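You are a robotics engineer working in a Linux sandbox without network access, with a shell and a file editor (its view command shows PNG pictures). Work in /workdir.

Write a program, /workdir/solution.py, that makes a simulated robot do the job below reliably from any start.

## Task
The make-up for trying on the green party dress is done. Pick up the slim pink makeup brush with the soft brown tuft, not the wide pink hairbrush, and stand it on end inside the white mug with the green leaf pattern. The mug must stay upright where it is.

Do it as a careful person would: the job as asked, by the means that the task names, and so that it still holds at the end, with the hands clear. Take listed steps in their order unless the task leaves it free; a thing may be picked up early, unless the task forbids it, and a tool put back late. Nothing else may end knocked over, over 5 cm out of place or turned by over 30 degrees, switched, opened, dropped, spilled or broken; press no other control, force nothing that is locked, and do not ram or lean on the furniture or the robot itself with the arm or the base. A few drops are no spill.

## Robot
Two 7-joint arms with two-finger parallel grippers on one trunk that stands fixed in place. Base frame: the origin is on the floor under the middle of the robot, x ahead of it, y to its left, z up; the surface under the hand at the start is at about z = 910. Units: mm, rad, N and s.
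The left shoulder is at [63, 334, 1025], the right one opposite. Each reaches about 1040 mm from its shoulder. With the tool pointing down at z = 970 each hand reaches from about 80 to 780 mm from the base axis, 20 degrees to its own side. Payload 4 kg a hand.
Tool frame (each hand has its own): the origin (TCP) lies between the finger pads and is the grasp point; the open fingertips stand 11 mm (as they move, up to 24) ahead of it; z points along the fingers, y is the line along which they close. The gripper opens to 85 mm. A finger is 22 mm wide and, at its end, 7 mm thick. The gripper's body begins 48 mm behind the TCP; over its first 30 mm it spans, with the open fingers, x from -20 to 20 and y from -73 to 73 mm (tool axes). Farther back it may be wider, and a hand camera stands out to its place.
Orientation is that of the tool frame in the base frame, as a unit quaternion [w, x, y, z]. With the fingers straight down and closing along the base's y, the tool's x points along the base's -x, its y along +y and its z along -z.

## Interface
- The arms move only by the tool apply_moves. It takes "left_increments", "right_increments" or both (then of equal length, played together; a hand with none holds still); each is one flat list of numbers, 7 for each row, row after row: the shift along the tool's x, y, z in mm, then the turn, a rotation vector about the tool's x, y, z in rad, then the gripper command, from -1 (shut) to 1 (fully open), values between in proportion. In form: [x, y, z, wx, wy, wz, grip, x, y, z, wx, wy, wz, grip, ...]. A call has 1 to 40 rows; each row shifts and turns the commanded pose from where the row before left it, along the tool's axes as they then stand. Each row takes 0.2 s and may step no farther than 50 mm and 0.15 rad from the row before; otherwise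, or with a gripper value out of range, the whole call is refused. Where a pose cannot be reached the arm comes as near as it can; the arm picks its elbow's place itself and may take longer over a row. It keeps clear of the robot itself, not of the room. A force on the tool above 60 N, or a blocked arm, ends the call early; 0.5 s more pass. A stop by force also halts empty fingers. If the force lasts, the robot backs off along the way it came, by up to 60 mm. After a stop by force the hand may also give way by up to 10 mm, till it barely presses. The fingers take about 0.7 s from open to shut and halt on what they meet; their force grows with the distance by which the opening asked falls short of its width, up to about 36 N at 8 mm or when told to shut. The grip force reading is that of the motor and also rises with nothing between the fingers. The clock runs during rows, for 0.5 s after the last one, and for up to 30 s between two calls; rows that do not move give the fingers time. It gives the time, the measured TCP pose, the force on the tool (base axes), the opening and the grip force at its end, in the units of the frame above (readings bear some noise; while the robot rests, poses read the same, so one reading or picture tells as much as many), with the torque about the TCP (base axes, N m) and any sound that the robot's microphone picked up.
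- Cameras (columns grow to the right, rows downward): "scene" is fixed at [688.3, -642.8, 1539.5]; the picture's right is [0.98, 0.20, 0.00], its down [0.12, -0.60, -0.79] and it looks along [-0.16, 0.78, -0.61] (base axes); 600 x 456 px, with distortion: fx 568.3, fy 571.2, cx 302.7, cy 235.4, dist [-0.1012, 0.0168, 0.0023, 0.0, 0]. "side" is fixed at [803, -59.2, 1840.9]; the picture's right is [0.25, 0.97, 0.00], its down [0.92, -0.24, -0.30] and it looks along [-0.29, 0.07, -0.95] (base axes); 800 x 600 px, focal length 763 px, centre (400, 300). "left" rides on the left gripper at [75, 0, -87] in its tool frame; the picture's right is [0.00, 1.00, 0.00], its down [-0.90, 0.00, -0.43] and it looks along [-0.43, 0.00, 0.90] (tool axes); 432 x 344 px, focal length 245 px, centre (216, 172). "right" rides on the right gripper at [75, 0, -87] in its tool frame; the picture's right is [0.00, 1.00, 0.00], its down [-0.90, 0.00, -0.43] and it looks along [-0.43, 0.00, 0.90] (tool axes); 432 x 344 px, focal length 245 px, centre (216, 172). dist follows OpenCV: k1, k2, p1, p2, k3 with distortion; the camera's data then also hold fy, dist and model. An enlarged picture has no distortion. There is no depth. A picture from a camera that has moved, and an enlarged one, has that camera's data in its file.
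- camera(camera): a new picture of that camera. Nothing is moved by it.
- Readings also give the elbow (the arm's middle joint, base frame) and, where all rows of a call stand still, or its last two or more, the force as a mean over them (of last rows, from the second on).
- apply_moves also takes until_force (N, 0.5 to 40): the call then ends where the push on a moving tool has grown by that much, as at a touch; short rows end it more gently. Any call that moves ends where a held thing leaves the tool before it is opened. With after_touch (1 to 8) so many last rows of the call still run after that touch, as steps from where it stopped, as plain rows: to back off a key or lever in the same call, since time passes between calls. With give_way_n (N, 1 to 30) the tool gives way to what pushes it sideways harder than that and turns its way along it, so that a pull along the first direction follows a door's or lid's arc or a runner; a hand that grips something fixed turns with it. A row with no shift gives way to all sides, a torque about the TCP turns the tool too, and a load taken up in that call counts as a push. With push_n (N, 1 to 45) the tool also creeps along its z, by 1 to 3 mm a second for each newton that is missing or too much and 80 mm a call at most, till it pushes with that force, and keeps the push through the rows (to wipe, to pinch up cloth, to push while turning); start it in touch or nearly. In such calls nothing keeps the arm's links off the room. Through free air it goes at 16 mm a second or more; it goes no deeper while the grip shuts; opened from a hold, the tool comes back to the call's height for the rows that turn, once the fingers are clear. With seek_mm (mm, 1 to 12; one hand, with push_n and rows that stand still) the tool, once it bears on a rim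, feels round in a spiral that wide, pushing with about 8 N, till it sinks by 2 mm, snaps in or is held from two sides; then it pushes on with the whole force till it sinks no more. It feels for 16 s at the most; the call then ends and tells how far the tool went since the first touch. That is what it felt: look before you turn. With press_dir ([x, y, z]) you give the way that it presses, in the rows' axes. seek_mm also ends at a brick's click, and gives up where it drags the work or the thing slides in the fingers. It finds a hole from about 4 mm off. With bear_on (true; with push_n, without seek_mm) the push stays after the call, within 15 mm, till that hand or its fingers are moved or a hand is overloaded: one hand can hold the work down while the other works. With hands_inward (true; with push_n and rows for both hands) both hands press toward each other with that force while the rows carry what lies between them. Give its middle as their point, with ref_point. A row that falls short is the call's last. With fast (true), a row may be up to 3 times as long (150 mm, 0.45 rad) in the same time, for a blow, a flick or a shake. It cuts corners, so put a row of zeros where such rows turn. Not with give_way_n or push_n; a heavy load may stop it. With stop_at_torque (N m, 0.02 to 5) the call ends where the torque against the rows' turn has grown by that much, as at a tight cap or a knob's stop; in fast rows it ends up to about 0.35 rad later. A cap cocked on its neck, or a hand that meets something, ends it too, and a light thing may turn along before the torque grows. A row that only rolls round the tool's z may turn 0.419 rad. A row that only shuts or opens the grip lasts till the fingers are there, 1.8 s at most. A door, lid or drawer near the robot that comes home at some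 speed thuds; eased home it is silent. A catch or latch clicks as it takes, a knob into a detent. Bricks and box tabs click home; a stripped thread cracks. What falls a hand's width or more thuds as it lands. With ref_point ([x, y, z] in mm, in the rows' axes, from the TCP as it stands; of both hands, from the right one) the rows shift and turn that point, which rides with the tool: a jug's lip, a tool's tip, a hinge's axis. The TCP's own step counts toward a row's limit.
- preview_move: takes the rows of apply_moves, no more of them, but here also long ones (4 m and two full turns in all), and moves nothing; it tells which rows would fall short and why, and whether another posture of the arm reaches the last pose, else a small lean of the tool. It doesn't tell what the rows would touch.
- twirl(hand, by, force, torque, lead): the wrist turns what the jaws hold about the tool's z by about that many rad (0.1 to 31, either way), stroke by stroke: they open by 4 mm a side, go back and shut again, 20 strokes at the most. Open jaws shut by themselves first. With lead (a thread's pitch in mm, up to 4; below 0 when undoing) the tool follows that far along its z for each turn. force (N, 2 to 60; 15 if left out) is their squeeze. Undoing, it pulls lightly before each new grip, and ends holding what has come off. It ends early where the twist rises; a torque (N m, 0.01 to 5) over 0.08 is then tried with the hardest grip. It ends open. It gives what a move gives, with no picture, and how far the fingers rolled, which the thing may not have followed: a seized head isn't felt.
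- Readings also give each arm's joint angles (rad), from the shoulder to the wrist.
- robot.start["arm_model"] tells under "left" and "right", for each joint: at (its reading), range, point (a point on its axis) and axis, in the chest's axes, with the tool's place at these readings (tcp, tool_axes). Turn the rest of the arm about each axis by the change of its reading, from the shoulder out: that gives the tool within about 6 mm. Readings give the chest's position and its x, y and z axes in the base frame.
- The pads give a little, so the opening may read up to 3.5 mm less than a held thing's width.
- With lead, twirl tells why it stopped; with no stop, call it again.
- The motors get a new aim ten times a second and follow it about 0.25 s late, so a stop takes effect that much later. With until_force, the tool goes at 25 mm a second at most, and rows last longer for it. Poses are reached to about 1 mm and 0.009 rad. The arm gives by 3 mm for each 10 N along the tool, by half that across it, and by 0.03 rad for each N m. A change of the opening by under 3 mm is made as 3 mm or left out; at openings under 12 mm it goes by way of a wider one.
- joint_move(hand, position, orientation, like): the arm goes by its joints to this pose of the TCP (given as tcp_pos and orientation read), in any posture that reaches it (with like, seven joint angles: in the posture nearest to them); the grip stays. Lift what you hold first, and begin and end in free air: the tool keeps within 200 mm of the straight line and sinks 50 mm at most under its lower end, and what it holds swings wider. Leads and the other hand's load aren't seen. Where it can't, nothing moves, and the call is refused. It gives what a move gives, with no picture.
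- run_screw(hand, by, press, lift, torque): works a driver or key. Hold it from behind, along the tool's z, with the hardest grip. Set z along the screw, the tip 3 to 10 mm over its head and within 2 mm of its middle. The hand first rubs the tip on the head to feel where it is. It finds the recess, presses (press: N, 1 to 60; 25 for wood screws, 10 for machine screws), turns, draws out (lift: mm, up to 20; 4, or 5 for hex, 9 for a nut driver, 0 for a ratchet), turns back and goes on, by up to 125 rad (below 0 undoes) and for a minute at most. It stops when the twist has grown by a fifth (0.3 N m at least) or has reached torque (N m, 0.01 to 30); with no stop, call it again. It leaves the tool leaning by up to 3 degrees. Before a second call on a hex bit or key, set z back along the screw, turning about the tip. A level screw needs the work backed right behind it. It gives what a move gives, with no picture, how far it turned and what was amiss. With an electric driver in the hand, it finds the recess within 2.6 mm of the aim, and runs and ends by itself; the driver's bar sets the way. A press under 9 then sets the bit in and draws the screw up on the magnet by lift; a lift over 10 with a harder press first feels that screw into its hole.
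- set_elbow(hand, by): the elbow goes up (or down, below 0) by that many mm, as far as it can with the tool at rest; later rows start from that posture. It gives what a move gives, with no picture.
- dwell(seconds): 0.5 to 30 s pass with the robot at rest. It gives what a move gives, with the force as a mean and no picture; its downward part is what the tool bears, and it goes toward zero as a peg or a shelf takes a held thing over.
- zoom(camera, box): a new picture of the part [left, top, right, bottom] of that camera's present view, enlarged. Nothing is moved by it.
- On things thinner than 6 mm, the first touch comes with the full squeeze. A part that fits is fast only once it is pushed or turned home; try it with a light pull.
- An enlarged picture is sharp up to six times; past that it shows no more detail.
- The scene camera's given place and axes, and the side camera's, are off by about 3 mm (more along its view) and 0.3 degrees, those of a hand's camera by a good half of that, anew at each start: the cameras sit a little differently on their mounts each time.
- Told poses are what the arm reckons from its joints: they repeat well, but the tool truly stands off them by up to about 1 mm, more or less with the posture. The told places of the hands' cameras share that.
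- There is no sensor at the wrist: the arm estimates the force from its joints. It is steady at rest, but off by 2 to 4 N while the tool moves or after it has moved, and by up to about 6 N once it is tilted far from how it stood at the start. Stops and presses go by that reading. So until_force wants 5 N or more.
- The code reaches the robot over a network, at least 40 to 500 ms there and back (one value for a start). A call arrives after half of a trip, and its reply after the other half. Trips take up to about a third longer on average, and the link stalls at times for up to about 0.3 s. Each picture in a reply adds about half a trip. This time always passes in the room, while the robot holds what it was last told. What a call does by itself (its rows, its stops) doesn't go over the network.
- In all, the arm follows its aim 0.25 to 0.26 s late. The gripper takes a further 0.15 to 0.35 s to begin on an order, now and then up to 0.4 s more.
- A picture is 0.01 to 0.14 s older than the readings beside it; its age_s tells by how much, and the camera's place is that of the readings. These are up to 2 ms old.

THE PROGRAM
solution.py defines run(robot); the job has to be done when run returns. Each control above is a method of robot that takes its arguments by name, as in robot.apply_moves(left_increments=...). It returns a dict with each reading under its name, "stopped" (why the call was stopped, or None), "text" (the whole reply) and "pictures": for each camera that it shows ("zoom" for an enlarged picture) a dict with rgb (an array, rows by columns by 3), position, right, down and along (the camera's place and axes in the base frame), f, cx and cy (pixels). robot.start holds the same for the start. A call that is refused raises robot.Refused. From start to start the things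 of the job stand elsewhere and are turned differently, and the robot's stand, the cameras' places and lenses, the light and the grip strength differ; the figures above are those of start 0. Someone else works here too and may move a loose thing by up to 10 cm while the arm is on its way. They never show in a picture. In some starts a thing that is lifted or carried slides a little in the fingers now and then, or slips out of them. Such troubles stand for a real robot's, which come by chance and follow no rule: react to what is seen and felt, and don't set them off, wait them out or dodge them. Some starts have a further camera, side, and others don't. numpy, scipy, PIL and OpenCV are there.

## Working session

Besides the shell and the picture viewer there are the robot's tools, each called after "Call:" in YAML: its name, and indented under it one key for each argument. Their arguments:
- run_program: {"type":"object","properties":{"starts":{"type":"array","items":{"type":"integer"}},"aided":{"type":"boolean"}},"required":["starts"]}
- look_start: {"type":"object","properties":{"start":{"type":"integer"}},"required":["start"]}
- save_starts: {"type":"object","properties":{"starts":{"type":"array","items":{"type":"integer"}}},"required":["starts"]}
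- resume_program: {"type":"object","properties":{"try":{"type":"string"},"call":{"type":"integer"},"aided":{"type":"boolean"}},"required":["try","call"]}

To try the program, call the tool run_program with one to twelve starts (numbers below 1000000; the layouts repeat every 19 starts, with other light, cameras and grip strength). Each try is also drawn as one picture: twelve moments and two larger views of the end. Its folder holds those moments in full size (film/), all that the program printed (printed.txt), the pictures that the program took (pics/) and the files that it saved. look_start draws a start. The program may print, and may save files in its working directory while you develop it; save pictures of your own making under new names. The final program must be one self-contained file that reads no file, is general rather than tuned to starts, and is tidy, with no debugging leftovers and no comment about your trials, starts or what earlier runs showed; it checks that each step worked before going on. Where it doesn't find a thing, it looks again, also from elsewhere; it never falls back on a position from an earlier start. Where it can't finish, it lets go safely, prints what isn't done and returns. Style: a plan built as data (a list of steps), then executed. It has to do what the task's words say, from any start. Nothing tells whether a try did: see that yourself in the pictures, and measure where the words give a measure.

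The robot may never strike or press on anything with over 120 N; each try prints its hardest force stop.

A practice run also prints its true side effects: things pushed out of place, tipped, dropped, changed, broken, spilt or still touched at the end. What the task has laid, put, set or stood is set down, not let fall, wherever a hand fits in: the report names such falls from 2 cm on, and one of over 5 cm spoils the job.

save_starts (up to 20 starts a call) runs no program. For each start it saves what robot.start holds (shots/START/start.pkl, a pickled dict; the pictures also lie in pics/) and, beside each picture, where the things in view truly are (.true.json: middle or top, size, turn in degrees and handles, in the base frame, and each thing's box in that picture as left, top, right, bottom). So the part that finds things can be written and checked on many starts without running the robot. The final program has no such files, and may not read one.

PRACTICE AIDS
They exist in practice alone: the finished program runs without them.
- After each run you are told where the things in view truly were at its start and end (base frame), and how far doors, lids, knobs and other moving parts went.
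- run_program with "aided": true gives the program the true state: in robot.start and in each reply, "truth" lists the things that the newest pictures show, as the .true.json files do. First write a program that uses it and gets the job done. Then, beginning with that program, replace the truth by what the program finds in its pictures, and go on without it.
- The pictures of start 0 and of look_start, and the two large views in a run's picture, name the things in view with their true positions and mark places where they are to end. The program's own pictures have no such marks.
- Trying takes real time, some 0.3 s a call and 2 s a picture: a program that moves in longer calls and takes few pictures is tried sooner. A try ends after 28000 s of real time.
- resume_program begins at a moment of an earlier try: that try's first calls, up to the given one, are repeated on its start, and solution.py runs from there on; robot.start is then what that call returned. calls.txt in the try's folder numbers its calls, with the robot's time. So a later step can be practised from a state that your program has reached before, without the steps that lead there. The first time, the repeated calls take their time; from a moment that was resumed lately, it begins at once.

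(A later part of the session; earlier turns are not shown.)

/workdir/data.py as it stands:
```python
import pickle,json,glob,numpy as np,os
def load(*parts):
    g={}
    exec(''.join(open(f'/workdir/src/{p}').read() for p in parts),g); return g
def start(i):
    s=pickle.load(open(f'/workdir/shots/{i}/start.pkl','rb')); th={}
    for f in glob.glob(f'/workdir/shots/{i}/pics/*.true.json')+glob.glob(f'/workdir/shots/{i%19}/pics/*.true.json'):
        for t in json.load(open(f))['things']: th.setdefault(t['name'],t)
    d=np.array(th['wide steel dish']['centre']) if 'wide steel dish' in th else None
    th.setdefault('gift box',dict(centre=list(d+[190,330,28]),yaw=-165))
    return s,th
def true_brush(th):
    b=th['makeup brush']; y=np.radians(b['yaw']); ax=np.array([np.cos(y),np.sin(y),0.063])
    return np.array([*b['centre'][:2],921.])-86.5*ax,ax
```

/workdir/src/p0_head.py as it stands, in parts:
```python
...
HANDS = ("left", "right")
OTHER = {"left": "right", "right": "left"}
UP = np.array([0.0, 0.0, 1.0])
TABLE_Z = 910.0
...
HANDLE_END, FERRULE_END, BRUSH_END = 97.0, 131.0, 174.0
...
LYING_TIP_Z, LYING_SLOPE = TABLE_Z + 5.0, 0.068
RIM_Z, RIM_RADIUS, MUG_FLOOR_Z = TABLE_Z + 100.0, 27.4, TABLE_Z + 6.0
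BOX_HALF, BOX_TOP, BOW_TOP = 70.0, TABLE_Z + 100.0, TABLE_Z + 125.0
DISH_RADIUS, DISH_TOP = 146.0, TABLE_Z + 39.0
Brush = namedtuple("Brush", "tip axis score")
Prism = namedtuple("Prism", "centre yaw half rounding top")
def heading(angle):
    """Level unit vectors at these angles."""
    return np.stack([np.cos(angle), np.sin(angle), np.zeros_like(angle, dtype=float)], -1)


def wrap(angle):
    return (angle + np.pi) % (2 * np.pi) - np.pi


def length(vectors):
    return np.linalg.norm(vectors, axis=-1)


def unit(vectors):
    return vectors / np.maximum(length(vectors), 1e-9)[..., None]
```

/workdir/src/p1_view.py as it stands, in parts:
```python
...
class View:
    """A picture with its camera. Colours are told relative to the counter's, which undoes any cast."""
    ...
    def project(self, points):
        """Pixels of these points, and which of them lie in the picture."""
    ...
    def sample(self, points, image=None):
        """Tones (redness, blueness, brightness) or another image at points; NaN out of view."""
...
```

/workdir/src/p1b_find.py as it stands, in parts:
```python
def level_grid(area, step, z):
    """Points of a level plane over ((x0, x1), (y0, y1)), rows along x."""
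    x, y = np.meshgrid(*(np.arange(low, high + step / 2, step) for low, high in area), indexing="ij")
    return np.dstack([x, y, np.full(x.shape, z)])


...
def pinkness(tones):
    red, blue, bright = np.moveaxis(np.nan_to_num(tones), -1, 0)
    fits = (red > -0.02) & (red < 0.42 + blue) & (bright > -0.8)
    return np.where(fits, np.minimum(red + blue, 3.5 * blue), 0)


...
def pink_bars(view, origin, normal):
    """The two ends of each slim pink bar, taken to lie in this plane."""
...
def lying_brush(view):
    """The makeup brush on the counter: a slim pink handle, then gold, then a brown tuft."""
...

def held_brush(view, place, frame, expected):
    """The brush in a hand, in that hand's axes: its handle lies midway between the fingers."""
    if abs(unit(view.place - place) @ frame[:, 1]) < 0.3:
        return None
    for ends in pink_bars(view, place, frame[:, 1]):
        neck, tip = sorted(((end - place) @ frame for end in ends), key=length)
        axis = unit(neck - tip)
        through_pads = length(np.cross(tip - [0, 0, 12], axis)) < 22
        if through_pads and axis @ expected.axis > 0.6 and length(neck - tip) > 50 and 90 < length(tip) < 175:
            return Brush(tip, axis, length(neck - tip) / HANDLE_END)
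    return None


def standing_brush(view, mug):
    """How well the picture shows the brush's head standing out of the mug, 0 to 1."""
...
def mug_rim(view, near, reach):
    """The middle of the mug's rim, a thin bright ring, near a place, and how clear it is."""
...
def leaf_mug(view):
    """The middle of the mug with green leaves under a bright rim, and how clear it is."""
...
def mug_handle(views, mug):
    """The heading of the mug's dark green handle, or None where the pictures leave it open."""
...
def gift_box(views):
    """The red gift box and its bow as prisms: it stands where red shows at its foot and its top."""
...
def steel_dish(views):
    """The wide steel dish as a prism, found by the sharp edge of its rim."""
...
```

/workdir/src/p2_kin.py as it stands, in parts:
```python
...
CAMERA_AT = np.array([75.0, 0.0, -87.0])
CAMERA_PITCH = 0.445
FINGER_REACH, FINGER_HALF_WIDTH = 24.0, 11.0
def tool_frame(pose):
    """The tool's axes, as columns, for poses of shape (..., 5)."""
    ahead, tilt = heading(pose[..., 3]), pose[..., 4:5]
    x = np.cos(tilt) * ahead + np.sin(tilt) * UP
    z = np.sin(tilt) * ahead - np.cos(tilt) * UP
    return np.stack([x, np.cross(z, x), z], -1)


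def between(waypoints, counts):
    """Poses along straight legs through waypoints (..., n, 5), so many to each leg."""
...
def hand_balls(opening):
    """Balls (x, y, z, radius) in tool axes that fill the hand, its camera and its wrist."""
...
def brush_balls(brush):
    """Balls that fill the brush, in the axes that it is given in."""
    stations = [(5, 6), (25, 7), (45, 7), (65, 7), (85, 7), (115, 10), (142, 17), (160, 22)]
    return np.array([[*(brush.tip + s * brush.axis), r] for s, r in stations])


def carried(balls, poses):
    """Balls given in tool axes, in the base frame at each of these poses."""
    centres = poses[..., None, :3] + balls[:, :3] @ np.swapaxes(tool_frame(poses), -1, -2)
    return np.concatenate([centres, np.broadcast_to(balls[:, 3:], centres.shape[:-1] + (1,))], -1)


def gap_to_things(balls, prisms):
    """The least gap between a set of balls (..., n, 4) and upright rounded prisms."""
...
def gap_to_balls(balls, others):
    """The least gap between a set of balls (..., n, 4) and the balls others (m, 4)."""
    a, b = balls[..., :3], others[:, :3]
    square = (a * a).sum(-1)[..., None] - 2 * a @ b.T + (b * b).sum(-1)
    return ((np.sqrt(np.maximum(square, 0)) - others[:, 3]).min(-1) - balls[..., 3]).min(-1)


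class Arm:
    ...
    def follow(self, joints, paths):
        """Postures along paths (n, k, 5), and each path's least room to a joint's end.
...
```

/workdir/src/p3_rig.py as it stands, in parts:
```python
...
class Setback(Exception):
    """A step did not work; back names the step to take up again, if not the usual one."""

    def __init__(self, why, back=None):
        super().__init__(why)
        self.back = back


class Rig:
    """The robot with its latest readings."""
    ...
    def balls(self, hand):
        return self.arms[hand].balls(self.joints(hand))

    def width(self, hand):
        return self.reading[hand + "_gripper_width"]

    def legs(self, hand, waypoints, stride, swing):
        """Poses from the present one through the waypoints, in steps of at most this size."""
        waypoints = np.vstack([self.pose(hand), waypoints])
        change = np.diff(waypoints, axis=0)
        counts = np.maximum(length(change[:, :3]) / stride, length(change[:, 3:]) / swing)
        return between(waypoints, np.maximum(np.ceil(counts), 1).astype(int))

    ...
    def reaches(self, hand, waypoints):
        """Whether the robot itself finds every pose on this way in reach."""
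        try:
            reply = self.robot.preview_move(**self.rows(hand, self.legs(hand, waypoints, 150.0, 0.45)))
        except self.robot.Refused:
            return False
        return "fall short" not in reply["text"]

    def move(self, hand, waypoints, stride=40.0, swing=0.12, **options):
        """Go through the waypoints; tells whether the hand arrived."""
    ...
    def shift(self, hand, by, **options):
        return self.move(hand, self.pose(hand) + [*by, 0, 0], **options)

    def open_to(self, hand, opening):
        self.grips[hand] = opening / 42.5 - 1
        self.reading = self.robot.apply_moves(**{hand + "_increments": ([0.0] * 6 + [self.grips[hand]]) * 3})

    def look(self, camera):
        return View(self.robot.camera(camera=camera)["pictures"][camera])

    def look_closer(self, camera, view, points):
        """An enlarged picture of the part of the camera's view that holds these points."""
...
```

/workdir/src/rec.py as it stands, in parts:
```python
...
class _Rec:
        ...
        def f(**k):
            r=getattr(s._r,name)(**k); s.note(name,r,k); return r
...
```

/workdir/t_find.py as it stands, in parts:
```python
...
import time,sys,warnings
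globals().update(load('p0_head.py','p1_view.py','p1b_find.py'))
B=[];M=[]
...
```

```bash
cd /workdir/src; cat > p4_plan.py <<'E'
# ---------------------------------------------------------------- planning

GRASP_OPENING, HELD_OPENING, RELEASE_OPENING = 44.0, 21.0, 60.0
FERRULE_STATION = 116.0     # far enough up that the fingers stay above the rim
FINGER_GAP = 3.0            # between the fingertips and the counter at the grasp
TRAVEL_Z = TABLE_Z + 190.0
STAGE_TIP_Z = RIM_Z + 40.0
LEAN, FOOT_OFFSET = 0.14, 2.0   # the brush is set down nearly against the far side of the rim

# station: mm from the tip; side: 1 with the camera toward the tip; slant: fingers toward the tip
Grasp = namedtuple("Grasp", "hand station side slant")
Route = namedtuple("Route", "cost waypoints postures")

STANDING_GRASPS = [Grasp(hand, FERRULE_STATION, side, slant)
                   for hand, side, slant in product(HANDS, (1, -1), (0.5, 0.33, 0.15, 0.0))]
MOVING_GRASPS = [Grasp(*choice) for choice in product(HANDS, (116.0, 82.0, 62.0, 42.0), (1, -1), (-0.45, -0.2, 0.0, 0.3))]


def shortfall(value, wanted):
    return np.maximum(1 - value / wanted, 0)


def at_least(poses, z):
    return np.concatenate([poses[..., :2], np.maximum(poses[..., 2:3], z), poses[..., 3:]], -1)


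def with_windings(poses, now):
    """Each pose three times: turned to from the present yaw the short way and both long ways."""
    poses = np.repeat(np.atleast_2d(poses), 3, axis=0)
    poses[:, 3] = now[3] + wrap(poses[:, 3] - now[3]) + np.resize([0, 2 * np.pi, -2 * np.pi], len(poses))
    return poses


def grasp_pose(brush, grasp):
    """The hand's pose with the pads at the grasp's station and the fingertips just off the counter."""
    toward_camera = -grasp.side * brush.axis
    pose = np.array([0, 0, 0, np.arctan2(toward_camera[1], toward_camera[0]), grasp.side * grasp.slant])
    point, cos = brush.tip + grasp.station * brush.axis, np.cos(grasp.slant)
    z = TABLE_Z + FINGER_GAP + FINGER_REACH * cos + FINGER_HALF_WIDTH * abs(np.sin(grasp.slant))
    pose[:3] = point - tool_frame(pose)[:, 2] * (z - point[2]) / cos
    return pose


def in_hand(brush, pose):
    """The brush in the axes of a hand that shuts on it at this pose."""
    frame, flat = tool_frame(pose), np.array([1.0, 0.0, 1.0])
    return Brush((brush.tip - pose[:3]) @ frame * flat, unit(brush.axis @ frame * flat), brush.score)


def holding_pose(held, tip, yaw, lean):
    """The hand's pose that puts the held brush's tip there, leaning so far toward the heading yaw."""
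    pose = np.array([0, 0, 0, yaw, np.arctan2(held.axis[0], -held.axis[2]) - lean])
    pose[:3] = tip - tool_frame(pose) @ held.tip
    return pose


def upright_pose(held, mug, yaw, tip_z):
    away = np.sign(held.axis[0])
    return holding_pose(held, np.array([*mug, tip_z]) + away * FOOT_OFFSET * heading(yaw), yaw, away * LEAN)


def standing_goals(held, mug, yaws):
    """For each heading: the poses over the mug, down in it, and drawn back."""
    goals = []
    for yaw in yaws:
        down = upright_pose(held, mug, yaw, MUG_FLOOR_Z)
        goals.append([upright_pose(held, mug, yaw, STAGE_TIP_Z), down, drawn_back(down)])
    return np.array(goals)


def drawn_back(pose):
    return pose - [*(110 * tool_frame(pose)[:, 2]), 0, 0]


def laying_goals(held, spots, now):
    """For each place of the brush: the poses over it, down on the counter, and raised again."""
    goals, side = [], np.sign(held.axis[0])
    for spot in spots:
        yaw = now[3] + wrap(np.arctan2(side * spot.axis[1], side * spot.axis[0]) - now[3])
        down = holding_pose(held, spot.tip, yaw, side * np.arccos(spot.axis[2]))
        goals.append([down + [0, 0, 60, 0, 0], down, down + [0, 0, 90, 0, 0]])
    return np.array(goals)


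def ranked(costs, usable, waypoints, postures):
    return [Route(costs[k], waypoints[k], postures[k]) for k in np.argsort(costs) if usable[k]]


def joint_travel(joints, postures):
    return np.abs(np.diff(postures, axis=1, prepend=np.broadcast_to(joints, postures[:, :1].shape))).sum((1, 2))


def pick_routes(rig, grasp, brush, things):
    """Ways from the present pose: up, over the brush, close above it, and down around it."""
    now, joints = rig.pose(grasp.hand), rig.joints(grasp.hand)
    down = with_windings(grasp_pose(brush, grasp), now)
    over = at_least(down, TRAVEL_Z) * [1, 1, 1, 1, 0.3]
    raised = np.broadcast_to(at_least(now, TRAVEL_Z), down.shape)
    waypoints = np.stack([np.broadcast_to(now, down.shape), raised, over, down + [0, 0, 33, 0, 0], down], 1)
    paths = between(waypoints, (1, 12, 5, 2))
    gap = gap_to_things(carried(hand_balls(GRASP_OPENING), paths), things).min(-1)
    if gap.max() < 5:
        return []
    postures, room = rig.arms[grasp.hand].follow(joints, paths)
    costs = 1.5 * shortfall(room, 0.45) + 2.5 * shortfall(gap, 35) + 0.03 * joint_travel(joints, postures)
    return ranked(costs, (room > 0.06) & (gap >= 5), waypoints[:, 1:], postures)


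def carry_routes(arm, joints, now, held, goals, things, other_arm=None):
    """Ways with the brush in hand: up to one of a few heights, then through a goal's three poses."""
    lifted = np.repeat([at_least(now, TABLE_Z + height) for height in (100, 150, 210, 270)], len(goals), axis=0)
    goals = np.tile(goals, (4, 1, 1))
    waypoints = np.concatenate([np.broadcast_to(now, lifted.shape)[:, None], lifted[:, None], goals], 1)
    paths = between(waypoints, (2, 12, 3, 2))
    hand = hand_balls(HELD_OPENING)
    moving = carried(np.vstack([hand, brush_balls(held)]), paths[:, 1:14])
    gap = np.minimum(gap_to_things(moving, things), (moving[..., 2] - moving[..., 3]).min(-1) - TABLE_Z).min(-1)
    behind_fingers = carried(hand[hand[:, 2] < -40], paths[:, 14:])
    gap = np.minimum(gap, gap_to_things(behind_fingers, things).min(-1))
    postures, room = arm.follow(joints, paths)
    usable = (room > 0.06) & (gap > 12)
    if other_arm is not None:
        usable &= gap_to_balls(arm.balls(postures), other_arm).min(-1) > 10
    costs = (1.5 * shortfall(room, 0.45) + 2 * shortfall(gap, 35) + 0.1 * joint_travel(joints, postures)
             + 0.003 * (lifted[:, 2] - TABLE_Z) + 0.4 * shortfall(np.abs(postures[:, 13:17, 5]).min(-1), 0.25))
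    return ranked(costs, usable, waypoints[:, 1:], postures)


def free_routes(rig, hand, goals, things, keep_off=None):
    """Ways of an empty hand to any of these poses; it ends well clear of the balls keep_off."""
    now, joints, arm = rig.pose(hand), rig.joints(hand), rig.arms[hand]
    goals = with_windings(goals, now)
    goals = goals[np.abs(goals[:, 3] - now[3]) < 5.8]
    waypoints = np.stack(np.broadcast_arrays(now, at_least(now, TRAVEL_Z), goals), 1)
    paths = between(waypoints, (1, 11))
    postures, room = arm.follow(joints, paths)
    gap = gap_to_things(carried(hand_balls(85.0), paths), things).min(-1)
    passing = gap_to_balls(arm.balls(postures[:, 1:]), rig.balls(OTHER[hand])).min(-1)
    usable = (room > 0.02) & (gap > 20) & (passing > min(0, gap_to_balls(rig.balls(hand), rig.balls(OTHER[hand])) - 5))
    ends = np.minimum(postures[:, -1] - arm.low, arm.high - postures[:, -1]).min(-1)
    costs = shortfall(ends, 0.4) + shortfall(room, 0.2) + 0.08 * joint_travel(joints, postures)
    if keep_off is not None:
        apart = gap_to_balls(arm.balls(postures[:, -1]), keep_off)
        usable &= apart > 25
        costs += 2 * shortfall(apart, 110)
    return ranked(costs, usable, waypoints[:, 1:], postures)


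def watching_poses(mug, holder_yaw):
    """Poses whose camera looks down at the mug, across the plane in which the brush is held."""
    poses = []
    for bearing, dip, distance in product(np.arange(0, 6.28, np.pi / 12), (0.62, 0.8), (290, 390)):
        if holder_yaw is None or abs(np.sin(bearing - holder_yaw)) * np.cos(dip) > 0.5:
            camera = np.array([*mug, RIM_Z + 25]) - distance * (np.cos(dip) * heading(bearing) - np.sin(dip) * UP)
            for yaw, tilt in ((bearing, np.pi / 2 - dip + CAMERA_PITCH - 0.05),
                              (bearing + np.pi, dip - np.pi / 2 + CAMERA_PITCH - 0.2)):
                pose = np.array([0, 0, 0, yaw, tilt])
                poses.append([*(camera - tool_frame(pose) @ CAMERA_AT), yaw, tilt])
    return np.array(poses)


def free_spots(views, brush, things):
    """Places for the brush on bare counter with room for the hand, the nearest first."""
    spots, own = [], np.arctan2(brush.axis[1], brush.axis[0])
    patch = level_grid(((-20, BRUSH_END + 20), (-40, 40)), 10.0, 0).reshape(-1, 3)
    for x, y, turn in product(range(350, 651, 50), range(-300, 351, 50), (0, 0.8, -0.8, 1.6, -1.6)):
        ahead, ferrule = heading(np.array(own + turn)), np.array([x, y, LYING_TIP_Z])
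        spot = Brush(ferrule - FERRULE_STATION * ahead, unit(ahead + LYING_SLOPE * UP), 1.0)
        room = gap_to_things(brush_balls(spot), things)
        points = (spot.tip * [1, 1, 0] + TABLE_Z * UP) + patch[:, :1] * ahead + patch[:, 1:2] * np.cross(UP, ahead)
        if room > 60 and any((np.abs(view.sample(points)) < (0.12, 0.16, 0.55)).all(-1).mean() > 0.97 for view in views):
            way = length(ferrule[:2] - (brush.tip + FERRULE_STATION * brush.axis)[:2])
            spots.append((way / 300 + abs(x - 480) / 200 + 0.2 * abs(turn) + 2 * shortfall(room, 130), spot))
    return [spot for _, spot in sorted(spots, key=lambda pair: pair[0])]


E
cat > p5_job.py <<'E'
# ---------------------------------------------------------------- the job's steps

# Poses from which the left hand's camera searches the counter; the right hand's are their mirror images.
LOOKOUTS = ((400, 190, 1230, np.pi, -0.35), (330, 170, 1200, np.pi, 0.05), (560, 170, 1180, np.pi, -0.4),
            (400, 400, 1200, np.pi + 0.3, -0.25), (500, 160, 1150, np.pi, 0.0))
TURNS = np.radians(np.arange(-200, 201, 20))


class Job:
    """What is known of the room and the brush, and the steps that act on it."""

    def __init__(self, robot):
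        self.rig = Rig(robot)
        self.fixed_cameras = [name for name in robot.start["pictures"] if name not in HANDS]
        self.first_views = [View(picture) for picture in robot.start["pictures"].values()]
        self.hand_views, self.others, self.rejected = [], [], set()
        self.brush = self.mug = self.mug_handle = None
        self.grasp = self.pick = self.carry = self.held = None
        self.must_shift = False

    @property
    def hand(self):
        return self.grasp.hand

    @property
    def things(self):
        """Everything that stands on the counter. The mug's handle fills a ring until it is seen."""
        if self.mug is None:
            return self.others
        if self.mug_handle is None:
            handle = Prism(self.mug, 0, (0, 0), 68, RIM_Z - 10)
        else:
            handle = Prism(self.mug + 42 * heading(self.mug_handle)[:2], self.mug_handle, (12, 0), 14, RIM_Z - 10)
        return self.others + [Prism(self.mug, 0, (0, 0), RIM_RADIUS + 3, RIM_Z), handle]

    def close_view(self, camera, middle, half):
        corners = middle + np.array(list(product((-1, 1), repeat=3))) * half
        return self.rig.look_closer(camera, self.rig.look(camera), corners)

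    def travel(self, hand, routes):
        """Take the best of these routes that the robot finds in reach."""
        route = next((route for route in routes[:8] if self.rig.reaches(hand, route.waypoints)), None)
        return route is not None and self.rig.move(hand, route.waypoints)

    def withdraw(self, hand):
        """Open an empty hand and take it up and out from among the things."""
        pose = self.rig.pose(hand)
        if pose[2] < TRAVEL_Z - 10:
            self.rig.open_to(hand, max(self.rig.width(hand), GRASP_OPENING))
            self.rig.move(hand, drawn_back(pose) if abs(pose[4]) > 0.7 else at_least(pose * [1, 1, 1, 1, 1], pose[2] + 60))
        if self.rig.width(hand) < 80:
            self.rig.open_to(hand, 85.0)

    def go_to_lookout(self, lookout):
        goals = {"left": np.array(lookout), "right": np.array(lookout) * [1, -1, 1, -1, 1]}
        waiting = list(HANDS)
        for hand in HANDS * 2:
            if hand in waiting and self.travel(hand, free_routes(self.rig, hand, goals[hand], self.things)):
                waiting.remove(hand)
        for hand in waiting:
            self.rig.unwind(hand, goals[hand])

    def note_mug(self, view):
        """Take the mug's place from this view; tells how far it has moved, None if it doesn't show."""
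        found = leaf_mug(view)
        if found is None or found[1] < 0.45:
            return None
        moved, self.mug = length(found[0] - self.mug), found[0]
        if moved > 15:
            self.mug_handle = mug_handle([view, *map(self.rig.look, self.fixed_cameras)], self.mug)
        return moved

    def check_mug(self):
        """Look at the mug with the free hand, else with the fixed cameras; tells how far it has moved."""
        moved = self.note_mug(self.rig.look(OTHER[self.hand]))
        for camera in self.fixed_cameras:
            if moved is None:
                found = leaf_mug(view := self.rig.look(camera))
                if found is not None:
                    moved = self.note_mug(view) if length(found[0] - self.mug) > 20 else 0.0
        return moved or 0.0

    def check_hold(self):
        if "left the tool" in (self.rig.reading["stopped"] or "") or self.rig.width(self.hand) < 5:
            self.held = None
            raise Setback("the brush left the fingers")

    def move_held(self, waypoints, stride=25.0, **options):
        arrived = self.rig.move(self.hand, waypoints, stride, 0.1, **options)
        self.check_hold()
        return arrived

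    def survey(self):
        """Find the brush, the mug and what stands around them, from more places if need be."""
        for hand in HANDS:
            self.withdraw(hand)
        views, self.first_views = self.first_views or [self.rig.look(hand) for hand in HANDS], []
        brushes, mugs, self.hand_views = [], [], []
        for lookout in LOOKOUTS:
            self.go_to_lookout(lookout)
            new = [self.rig.look(camera) for camera in (*HANDS, *self.fixed_cameras)]
            self.hand_views += new[:2]
            views += new
            for view in new if brushes or mugs else views:
                brush, mug, trust = lying_brush(view), leaf_mug(view), 1.0 if view in new else 0.5
                brushes += [(trust * brush.score, brush)] if brush else []
                mugs += [(trust * mug[1] * (1.5 if view in new[:2] else 1), mug[0])] if mug else []
            if mugs:
                self.mug = max(mugs, key=lambda pair: pair[0])[1]
                if not brushes and self.stands_in_mug(new):
                    return "check"
            if brushes and mugs:
                self.brush = max(brushes, key=lambda pair: pair[0])[1]
                self.mug_handle = mug_handle(views, self.mug)
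                self.others = gift_box(views) + steel_dish(views)
                return None
        raise Setback("the makeup brush isn't to be seen" if mugs else "the mug isn't to be seen", weight=8)

    def standing_choices(self, brush):
        """Grasps from which the brush can go straight into the mug, with their routes, best first."""
        choices = []
        for grasp in STANDING_GRASPS:
            for pick in pick_routes(self.rig, grasp, brush, self.things)[:1]:
                down = pick.waypoints[-1]
                held = in_hand(brush, down)
                carries = carry_routes(self.rig.arms[grasp.hand], pick.postures[-1], down, held,
                                       standing_goals(held, self.mug, down[3] + TURNS), self.things)
                choices += [(pick.cost + carry.cost + 1.2 * (0.5 - grasp.slant), grasp, pick, carry) for carry in carries[:3]]
        return sorted(choices, key=lambda choice: choice[0])

    def shifting_choices(self):
        """Grasps by which the brush can be moved to a more open place first, best first."""
        choices, spots = [], free_spots(self.hand_views, self.brush, self.things)[:12]
        for grasp in MOVING_GRASPS if spots else ():
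            for pick in pick_routes(self.rig, grasp, self.brush, self.things)[:1]:
                down = pick.waypoints[-1]
                held = in_hand(self.brush, down)
                carries = carry_routes(self.rig.arms[grasp.hand], pick.postures[-1], down, held,
                                       laying_goals(held, spots, down), self.things)
                awkward = abs(grasp.station - 100) / 40 + abs(grasp.slant)
                choices += [(pick.cost + carry.cost + awkward, grasp, pick, carry) for carry in carries[:1]]
        return sorted(choices, key=lambda choice: choice[0])

    def choose(self):
        """Settle on a hand and a grasp, and post the other hand where its camera sees the mug."""
        for self.must_shift in (False, True):
            choices = self.shifting_choices() if self.must_shift else self.standing_choices(self.brush)
            for _, self.grasp, self.pick, self.carry in [c for c in choices if c[1] not in self.rejected][:12]:
                swept = self.rig.arms[self.hand].balls(np.vstack([self.pick.postures, self.carry.postures]))
                if self.post_watcher(None if self.must_shift else self.carry.waypoints[1][3], swept.reshape(-1, 4)):
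                    if self.rig.reaches(self.hand, np.vstack([self.pick.waypoints, self.carry.waypoints])):
                        return
                    self.rejected.add(self.grasp)
                    raise Setback("the planned way is out of reach", "choose")
        self.rejected.clear()
        raise Setback("no way to take the brush was found", weight=6)

    def post_watcher(self, holder_yaw, keep_off):
        watcher = OTHER[self.hand]
        if self.rig.width(watcher) < 80:
            self.withdraw(watcher)
        return self.travel(watcher, free_routes(self.rig, watcher, watching_poses(self.mug, holder_yaw), self.things, keep_off))

    def refresh_pick(self, brush):
        """Follow a small change in the brush's place; a large one calls for a new choice."""
        if brush is None:
            raise Setback("the brush isn't where it was")
        planned, self.brush = self.pick.waypoints[-1], brush
        change = grasp_pose(brush, self.grasp) - planned
        change[3] = wrap(change[3])
        waypoints = self.pick.waypoints + change
        gap = gap_to_things(carried(hand_balls(GRASP_OPENING), between(waypoints[1:], (6, 3))), self.things).min()
        if length(change[:2]) > 25 or abs(change[3]) > 0.25 or gap < 2:
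            self.rig.move(self.hand, at_least(self.rig.pose(self.hand), self.pick.waypoints[1][2]) * [1, 1, 1, 1, 1])
            raise Setback("the brush or the mug is elsewhere now", "choose")
        self.pick = self.pick._replace(waypoints=waypoints)
        return length(change[:2]) + 100 * abs(change[3])

    def approach(self):
        """Go over the brush and measure it from there, until it is seen to lie still."""
        self.rig.open_to(self.hand, GRASP_OPENING)
        if not self.rig.move(self.hand, self.pick.waypoints[:2]):
            self.rejected.add(self.grasp)
            raise Setback("the hand didn't get over the brush")
        self.check_mug()
        for _ in range(6):
            view = self.close_view(self.hand, self.brush.tip + BRUSH_END / 2 * self.brush.axis, (110, 110, 0))
            if self.refresh_pick(lying_brush(view)) < 3:
                return
        raise Setback("the brush doesn't lie still")

    def take(self):
        """Come down around the brush, see that it is still there, and shut the fingers."""
        if not self.rig.move(self.hand, self.pick.waypoints[2], stride=25):
            self.rejected.add(self.grasp)
            raise Setback("the hand didn't get down to the brush")
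        self.check_mug()
        self.refresh_pick(beside_fingers(self.rig.look(self.hand), self.brush))
        close, down = self.pick.waypoints[2:]
        self.rig.move(self.hand, close)
        self.rig.move(self.hand, down, stride=5, until_force=7)
        if self.rig.pose(self.hand)[2] > down[2] + 4:
            self.rejected.add(self.grasp)
            raise Setback("the fingers met something above the counter")
        if handle_share(self.rig.look(self.hand), self.brush) < 0.5:
            raise Setback("the brush isn't between the fingers")
        pose = self.rig.pose(self.hand)
        self.rig.open_to(self.hand, 0.0)
        if not 7 < self.rig.width(self.hand) < 29:
            raise Setback("the fingers didn't shut on the brush")
        self.held = in_hand(self.brush, pose)
        self.rejected.clear()

    def lift(self):
        self.move_held(self.rig.pose(self.hand) + [0, 0, 35, 0, 0], stride=12)
        return "lay down" if self.must_shift else None

    def routes_held(self, goals):
        rig, hand = self.rig, self.hand
        return carry_routes(rig.arms[hand], rig.joints(hand), rig.pose(hand), self.held, goals,
                            self.things, rig.balls(OTHER[hand]))

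    def carry_to_mug(self):
        """Swing the brush upright on the way to a place above the mug."""
        self.check_mug()
        planned = self.carry.waypoints[1][3] - self.carry.waypoints[0][3]
        now = self.rig.pose(self.hand)[3]
        planned = now + wrap(self.carry.waypoints[0][3] - now) + planned
        for attempt in range(2):
            routes = self.routes_held(standing_goals(self.held, self.mug, now + np.append(TURNS, planned - now)))
            routes.sort(key=lambda route: route.cost + 1.5 * abs(np.sin(route.waypoints[1][3] - planned)))
            route = next((route for route in routes[:10] if self.rig.reaches(self.hand, route.waypoints)), None)
            if route:
                self.carry = route._replace(waypoints=route.waypoints[[1, 1, 2, 3]])
                if self.move_held(route.waypoints[:2]):
                    return
                raise Setback("the way to the mug was blocked", "carry")
            watcher = OTHER[self.hand]
            aside = np.array(LOOKOUTS[3]) * ([1, 1, 1, 1, 1] if watcher == "left" else [1, -1, 1, -1, 1])
            self.travel(watcher, free_routes(self.rig, watcher, aside, self.things))
        raise Setback("the mug is out of reach with this grasp", "lay down")

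    def measure_over_mug(self):
        """Measure the mug and the brush in the hand in one picture; tells whether both showed."""
        rig = self.rig
        view = self.close_view(OTHER[self.hand], np.array([*self.mug, RIM_Z + 25]), (60, 60, 125))
        held = held_brush(view, rig.pose(self.hand)[:3], rig.frame(self.hand), self.held)
        self.held = held or self.held
        moved = self.note_mug(view)
        if (self.check_mug() if moved is None else moved) > 25:
            raise Setback("the mug is elsewhere now", "carry")
        return held is not None and moved is not None

    def aim(self):
        """Bring the tip over the mug's mouth, until a picture shows it there."""
        rig, yaw, reposted = self.rig, self.rig.pose(self.hand)[3], 0
        for _ in range(7):
            if not self.measure_over_mug():
                reposted += 1
                if reposted > 2:
                    raise Setback("the brush's tip and the mug's rim don't both show", "lay down")
                path = between(np.vstack([rig.pose(self.hand), standing_goals(self.held, self.mug, [yaw])[0]]), (1, 3, 2))
                postures, _ = rig.arms[self.hand].follow(rig.joints(self.hand), path[None])
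                self.post_watcher(yaw, rig.arms[self.hand].balls(postures[0]).reshape(-1, 4), avoid_here=True)
                continue
            goal = upright_pose(self.held, self.mug, yaw, RIM_Z + 22)
            if not 0.5 < abs(goal[4]) < 1.55 or self.lowest_tip_z(goal) > MUG_FLOOR_Z + 10:
                raise Setback("the brush has slid too far in the fingers", "lay down")
            miss = goal - rig.pose(self.hand)
            if length(miss[:2]) < 2.5 and abs(miss[2]) < 8 and abs(miss[4]) < 0.03:
                return
            if not self.move_held(rig.pose(self.hand) + [*miss[:3], wrap(miss[3]), miss[4]], stride=12):
                raise Setback("the hand didn't get over the mug", "carry")
        raise Setback("the tip doesn't settle over the mug", "carry")

    def tip(self):
        return self.rig.pose(self.hand)[:3] + self.rig.frame(self.hand) @ self.held.tip

    def lowest_tip_z(self, pose):
        """How low the tip can go with the hand turned like this before the fingers near the rim."""
        upward = tool_frame(pose)[2]
        fingertips = FINGER_REACH * upward[2] - FINGER_HALF_WIDTH * abs(upward[0])
        return RIM_Z + 2 - fingertips + upward @ self.held.tip

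    def lower(self):
        """Lower the brush until its tip rests on the mug's floor."""
        rig, top = self.rig, self.rig.pose(self.hand)
        top[:2] = upright_pose(self.held, self.mug, top[3], RIM_Z)[:2]
        start_z, lowest = self.tip()[2], max(MUG_FLOOR_Z - 8, self.lowest_tip_z(top))
        for tip_z, stride, force in ((MUG_FLOOR_Z + 14, 10, 7), (lowest, 2, 5)):
            self.move_held(top + [0, 0, tip_z - start_z, 0, 0], stride, until_force=force)
            if self.tip()[2] > MUG_FLOOR_Z + 20:
                self.move_held(top + [0, 0, 15, 0, 0], stride=15)
                raise Setback("the brush met something above the mug's floor", "aim")
        if rig.reading["stopped"]:
            self.move_held(rig.pose(self.hand) + [0, 0, 1, 0, 0])

    def release(self):
        self.rig.open_to(self.hand, RELEASE_OPENING)
        self.held = None
        if not self.rig.move(self.hand, drawn_back(self.rig.pose(self.hand)), stride=15):
            raise Setback("the hand didn't get clear of the brush")

    def stands_in_mug(self, views):
        return any(standing_brush(view, self.mug) > 0.55 and mug_rim(view, self.mug, 12)[1] > 0.3 for view in views)

    def check(self):
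        """See that the brush stands in the upright mug with the hands away."""
        self.rig.robot.dwell(seconds=1.0)
        views = (self.close_view(camera, np.array([*self.mug, RIM_Z]), (70, 70, 100)) for camera in (*HANDS, *self.fixed_cameras))
        if not self.stands_in_mug(views):
            raise Setback("the brush isn't seen to stand in the mug", weight=4)
        return "end"

    def lay_down(self):
        """Lay the held brush on bare counter, to take it anew from there."""
        rig, now = self.rig, self.rig.pose(self.hand)
        level = unit(np.sign(self.held.axis[0]) * heading(now[3]))
        spots = free_spots(self.hand_views, Brush(now[:3] - FERRULE_STATION * level, level, 1.0), self.things)
        for some in (spots[:4], spots[4:12], spots[12:60]):
            for route in self.routes_held(laying_goals(self.held, some, now))[:6] if some else ():
                if rig.reaches(self.hand, route.waypoints):
                    down = route.waypoints[2]
                    if not self.move_held(np.vstack([route.waypoints[:2], down + [0, 0, 25, 0, 0]])):
                        raise Setback("the way down to the counter was blocked", "lay down", weight=3)
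                    self.move_held(down - [0, 0, 2, 0, 0], stride=3, until_force=6)
                    rig.open_to(self.hand, GRASP_OPENING)
                    self.held = None
                    return "survey"
        raise Setback("no free place to lay the brush down", "carry", weight=4)

    def give_up(self):
        """Leave the brush on the counter and take the hands away."""
        try:
            if self.held:
                self.lay_down()
        except Setback:
            if self.held:
                self.rig.shift(self.hand, [0, 0, TABLE_Z - self.rig.pose(self.hand)[2]], stride=8, until_force=6)
        for hand in HANDS:
            self.withdraw(hand)


# A step that returns nothing is followed by the next one, otherwise by the one it names.
PLAN = [
    ("survey", Job.survey),
    ("choose", Job.choose),
    ("approach", Job.approach),
    ("take", Job.take),
    ("lift", Job.lift),
    ("carry", Job.carry_to_mug),
    ("aim", Job.aim),
    ("lower", Job.lower),
    ("release", Job.release),
    ("check", Job.check),
    ("lay down", Job.lay_down),
]
PATIENCE = 24


def run(robot):
    job, names = Job(robot), [name for name, _ in PLAN]
    name, patience, trouble = names[0], PATIENCE, None
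    while name != "end" and patience > 0:
        index = names.index(name)
        patience -= 2 * (name == "lay down")
        try:
            name = PLAN[index][1](job) or names[index + 1]
        except Setback as setback:
            trouble = f"{name}: {setback}"
            print(trouble)
            name, patience = setback.back, patience - setback.weight
        except robot.Refused as refusal:
            trouble = f"{name}: refused: {refusal}"
            print(trouble)
            name, patience = "carry" if job.held else "survey", patience - 4
    if name == "end":
        print("Done: the makeup brush stands in the leaf mug.")
    else:
        job.give_up()
        print(f"Not done: the makeup brush doesn't stand in the leaf mug ({trouble}).")
E
python3 - <<'E'
s=open('p3_rig.py').read()
s=s.replace('''    """A step did not work; back names the step to take up again, if not the usual one."""

    def __init__(self, why, back=None):
        super().__init__(why)
        self.back = back
''','''    """A step did not work. back is the step to go on with, weight the patience that this costs."""

    def __init__(self, why, back="survey", weight=1):
        super().__init__(why)
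        self.back, self.weight = back, weight
''')
s=s.replace('150.0, 0.45)','200.0, 0.55)')
s=s.replace('''    def open_to(''','''    def unwind(self, hand, pose):
        """Go to a pose by the joints, in a posture like the one that the arm began with."""
        self.move(hand, at_least(self.pose(hand), pose[2] - 50))
        orientation = np.roll(Rotation.from_matrix(tool_frame(pose)).as_quat(), 1)
        try:
            self.reading = self.robot.joint_move(hand=hand, position=pose[:3].tolist(), orientation=orientation.tolist(),
                                                 like=self.arms[hand].rest.tolist())
        except self.robot.Refused:
            print(f"the {hand} hand stays where it is")

    def open_to(''')
open('p3_rig.py','w').write(s)
s=open('p1b_find.py').read()
s=s.replace('''def held_brush(''','''def handle_share(view, brush):
    """The part of the handle's line that shows pink, allowing a few mm to either side."""
    along, aside = np.mgrid[12:72:4.0, -4:5:2.0][..., None]
    points = brush.tip + along * brush.axis + aside * unit(np.cross(brush.axis, UP))
    seen = view.project(points)[1].all(-1)
    return (pinkness(view.sample(points)).max(-1) > 0.15)[seen].mean() if seen.any() else 0.0


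def beside_fingers(view, brush):
    """The brush seen from close above, where only its place sideways shows well; None if it is gone."""
    sideways, neck = unit(np.cross(brush.axis, UP)), brush.tip + HANDLE_END * brush.axis
    for ends in pink_bars(view, brush.tip, np.cross(sideways, brush.axis)):
        first, last = sorted(ends, key=lambda end: end @ brush.axis)
        axis = unit(last - first)
        if axis @ brush.axis > 0.97 and length(np.cross(neck - first, axis)) < 12 and abs((neck - last) @ axis) < 25:
            return Brush(first + ((neck - first) @ axis - HANDLE_END) * axis, axis, brush.score)
    return None


def held_brush(''')
open('p1b_find.py','w').write(s)
s=open('p5_job.py').read()
s=s.replace('''    def post_watcher(self, holder_yaw, keep_off):
        watcher = OTHER[self.hand]
        if self.rig.width(watcher) < 80:
            self.withdraw(watcher)
        return self.travel(watcher, free_routes(self.rig, watcher, watching_poses(self.mug, holder_yaw), self.things, keep_off))
''','''    def post_watcher(self, holder_yaw, keep_off, avoid_here=False):
        """Take the free hand to where it sees the mug and keeps clear of the balls keep_off."""
        watcher, poses = OTHER[self.hand], watching_poses(self.mug, holder_yaw)
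        self.withdraw(watcher)
        if avoid_here:
            poses = poses[length(poses[:, :3] - self.rig.pose(watcher)[:3]) > 110]
        return self.travel(watcher, free_routes(self.rig, watcher, poses, self.things, keep_off))
''').replace(' * [1, 1, 1, 1, 1], pose[2] + 60)',', pose[2] + 60)').replace('waypoints[1][2]) * [1, 1, 1, 1, 1])','waypoints[1][2]))')
open('p5_job.py','w').write(s)
E
cat > dev_tail.py <<'E'

_run=run
def _wrap(name,f):
    def g(job):
        t=_tm.process_time(); print('==',name); R=job.rig.robot
        try: return f(job)
        finally:
            T=R.truth; o=f'   -> cpu {_tm.process_time()-t:.1f}'
            if name in('survey','approach','take') and job.brush is not None:
                o+=f' ferrule {(job.brush.tip+116*job.brush.axis).round(1)} yaw {np.degrees(np.arctan2(job.brush.axis[1],job.brush.axis[0])):.1f}'
                if 'makeup brush' in T:
                    b=T['makeup brush']; h=heading(np.radians(b['yaw'])); e=job.brush.tip+86.5*job.brush.axis-b['centre']; o+=f" err along {e@h:.1f} side {e@np.cross(UP,h):.1f} true yaw {b['yaw']}"
            if name in('survey','aim') and job.mug is not None:
                o+=f' mug {job.mug.round(1)}'
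                if 'leaf mug' in T: o+=f" err {(job.mug-T['leaf mug']['top'][:2]).round(1)}"
            if name=='survey': o+=f" handle {job.mug_handle and round(np.degrees(job.mug_handle))} others {[(p.centre.tolist(),round(np.degrees(p.yaw)),p.rounding) for p in job.others]}"
            if name=='choose' and job.grasp: o+=f' {job.grasp} shift={job.must_shift} costs {job.pick.cost:.2f} {job.carry.cost:.2f} lift {job.carry.waypoints[0][2]:.0f} stage {job.carry.waypoints[1].round(2)}'
            if name in('take','aim','lower') and job.held: o+=f' held {job.held.tip.round(1)} {np.degrees(np.arctan2(job.held.axis[0],-job.held.axis[2])):.1f} tip {job.tip().round(1)}'
            print(o)
    return g
PLAN=[(n,_wrap(n,f)) for n,f in PLAN]
def run(robot):
    _run(_Rec(robot))
E
cat > ../build.sh <<'E'
cd /workdir/src
P="p0_head.py p1_view.py p1b_find.py p2_kin.py p3_rig.py p4_plan.py p5_job.py"
if [ "$1" = dev ]; then cat $P rec.py dev_tail.py > ../solution.py; else cat $P > ../solution.py; fi
python3 -m py_compile ../solution.py && wc -l ../solution.py
E
cd ..; sh build.sh dev
cat > t_plan.py <<'E'
from data import *
import time,sys
g=load('p0_head.py','p1_view.py','p1b_find.py','p2_kin.py','p3_rig.py','p4_plan.py','p5_job.py');globals().update(g)
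class Fake:
    class Refused(Exception): pass
    def __init__(s,st): s.start=st
def job_for(i,brush=None,mug=None,mh=None):
    s,th=start(i); tip,ax=true_brush(th); j=Job(Fake(s))
    j.brush=brush or Brush(tip,unit(ax),1); j.mug=np.array(th['leaf mug']['top'][:2]) if mug is None else mug; j.mug_handle=np.radians(th['leaf mug']['yaw']) if mh is None else mh
    c=np.array(th['gift box']['centre'][:2])
    j.others=[Prism(c,np.radians(15),(70,70),3,BOX_TOP),Prism(c,0,(0,0),48,BOW_TOP),Prism(np.array(th['wide steel dish']['centre'][:2]),0,(0,0),150,DISH_TOP)]
    j.hand_views=j.first_views
    for h,sg in(('left',1),('right',-1)):
        p=with_windings(np.array(LOOKOUTS[0])*[1,sg,1,sg,1],j.rig.pose(h))[0]
        q,_=j.rig.arms[h].follow(j.rig.joints(h),j.rig.legs(h,p,30,.1)[None])
        j.rig.reading=dict(j.rig.reading); j.rig.reading[h+'_joint angles']=q[0,-1]; j.rig.reading[h+'_tcp_pos']=p[:3]; j.rig.reading[h+'_orientation']=np.roll(Rotation.from_matrix(tool_frame(p)).as_quat(),1)
    return j,th
def plan(j):
    for shift in(False,True):
        ch=j.shifting_choices() if shift else j.standing_choices(j.brush)
        for k,(c,gr,pk,ca) in enumerate(ch[:12]):
            sw=j.rig.arms[gr.hand].balls(np.vstack([pk.postures,ca.postures])).reshape(-1,4)
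            w=free_routes(j.rig,OTHER[gr.hand],watching_poses(j.mug,None if shift else ca.waypoints[1][3]),j.things,sw)
            if w: return f'shift={shift} n={len(ch)} k={k} {tuple(gr)} cost {c:.2f} pick {pk.cost:.2f} carry {ca.cost:.2f} lift {ca.waypoints[0][2]:.0f} turn {np.degrees(ca.waypoints[1][3]-ca.waypoints[0][3]):.0f} watch n={len(w)} {w[0].cost:.2f} {w[0].waypoints[-1].round(1).tolist()}'
    return 'NONE'
if __name__=='__main__':
  for i in range(19):
    j,th=job_for(i); t=time.time(); print(i,plan(j),f'{time.time()-t:.1f}s')
E
python3 t_plan.py
```

```text
1169 ../solution.py
0 NONE 1.6s
1 shift=False n=47 k=3 ('left', 116.0, -1, 0.33) cost 2.35 pick 0.33 carry 1.82 lift 1060 turn 100 watch n=13 0.35 [227.4, -220.9, 1244.0, -2.6, -0.7] 2.0s
2 shift=False n=28 k=0 ('left', 116.0, -1, 0.5) cost 2.00 pick 0.18 carry 1.82 lift 1010 turn 100 watch n=14 1.29 [390.3, -313.9, 1169.1, 1.0, 1.3] 1.3s
3 shift=False n=45 k=0 ('right', 116.0, 1, 0.33) cost 2.76 pick 0.53 carry 2.03 lift 1010 turn 120 watch n=8 1.33 [475.5, 236.8, 1169.1, 5.0, 1.3] 1.6s
4 shift=False n=44 k=0 ('left', 116.0, -1, 0.33) cost 2.45 pick 0.35 carry 1.90 lift 1010 turn 100 watch n=20 0.37 [191.0, -153.8, 1244.0, 3.4, -0.7] 1.7s
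5 shift=False n=12 k=0 ('right', 116.0, 1, 0.0) cost 4.07 pick 1.52 carry 1.94 lift 1010 turn -40 watch n=1 2.37 [434.0, 119.3, 1169.1, 4.7, 1.3] 0.5s
6 shift=False n=22 k=0 ('left', 116.0, 1, 0.5) cost 3.08 pick 0.89 carry 2.19 lift 1010 turn 120 watch n=22 0.47 [188.0, -66.8, 1244.0, 3.4, -0.7] 1.2s
7 shift=False n=33 k=0 ('left', 116.0, 1, 0.5) cost 2.20 pick 0.41 carry 1.79 lift 1010 turn -120 watch n=5 2.38 [261.1, -394.6, 1244.0, -2.1, -0.7] 1.5s
8 shift=False n=33 k=0 ('left', 116.0, -1, 0.33) cost 3.54 pick 1.23 carry 2.11 lift 1010 turn 40 watch n=16 0.17 [196.0, -100.8, 1244.0, -2.9, -0.7] 1.6s
9 shift=False n=24 k=0 ('left', 116.0, 1, 0.0) cost 2.19 pick 0.16 carry 1.44 lift 1060 turn 20 watch n=2 2.76 [303.3, -261.9, 1169.1, 1.0, 1.3] 1.2s
10 shift=False n=24 k=0 ('left', 116.0, 1, 0.33) cost 2.33 pick 0.29 carry 1.84 lift 1010 turn -20 watch n=9 1.79 [348.3, -291.7, 1211.6, 1.0, 1.2] 1.2s
11 NONE 7.9s
12 shift=False n=30 k=6 ('left', 116.0, 1, 0.0) cost 3.60 pick 0.75 carry 2.25 lift 1060 turn 40 watch n=1 3.30 [292.7, -336.3, 1169.1, -5.5, 1.3] 1.6s
13 shift=False n=22 k=0 ('left', 116.0, 1, 0.5) cost 3.09 pick 0.69 carry 2.40 lift 1010 turn -180 watch n=22 0.82 [157.7, -422.3, 1169.1, -5.5, 1.3] 1.1s
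14 shift=False n=39 k=0 ('left', 116.0, -1, 0.33) cost 2.32 pick 0.40 carry 1.72 lift 1010 turn 100 watch n=3 2.03 [371.0, -269.4, 1111.0, 2.1, 1.3] 1.5s
15 shift=True n=52 k=0 ('left', 116.0, 1, 0.0) cost 1.26 pick 0.30 carry 0.56 lift 1010 turn 0 watch n=2 1.25 [513.7, -160.2, 1205.4, 3.4, -0.5] 7.6s
16 shift=False n=42 k=0 ('right', 116.0, 1, 0.33) cost 2.56 pick 0.59 carry 1.77 lift 1060 turn 40 watch n=14 1.57 [291.3, 292.9, 1169.1, 5.2, 1.3] 1.7s
17 shift=False n=38 k=0 ('left', 116.0, 1, 0.15) cost 2.62 pick 0.42 carry 1.78 lift 1010 turn -100 watch n=3 2.25 [487.3, -210.9, 1169.1, 1.0, 1.3] 1.7s
18 shift=False n=36 k=0 ('left', 116.0, -1, 0.33) cost 1.97 pick 0.37 carry 1.39 lift 1060 turn -20 watch n=16 0.82 [46.7, -40.0, 1169.1, -6.3, 1.3] 1.4s
```

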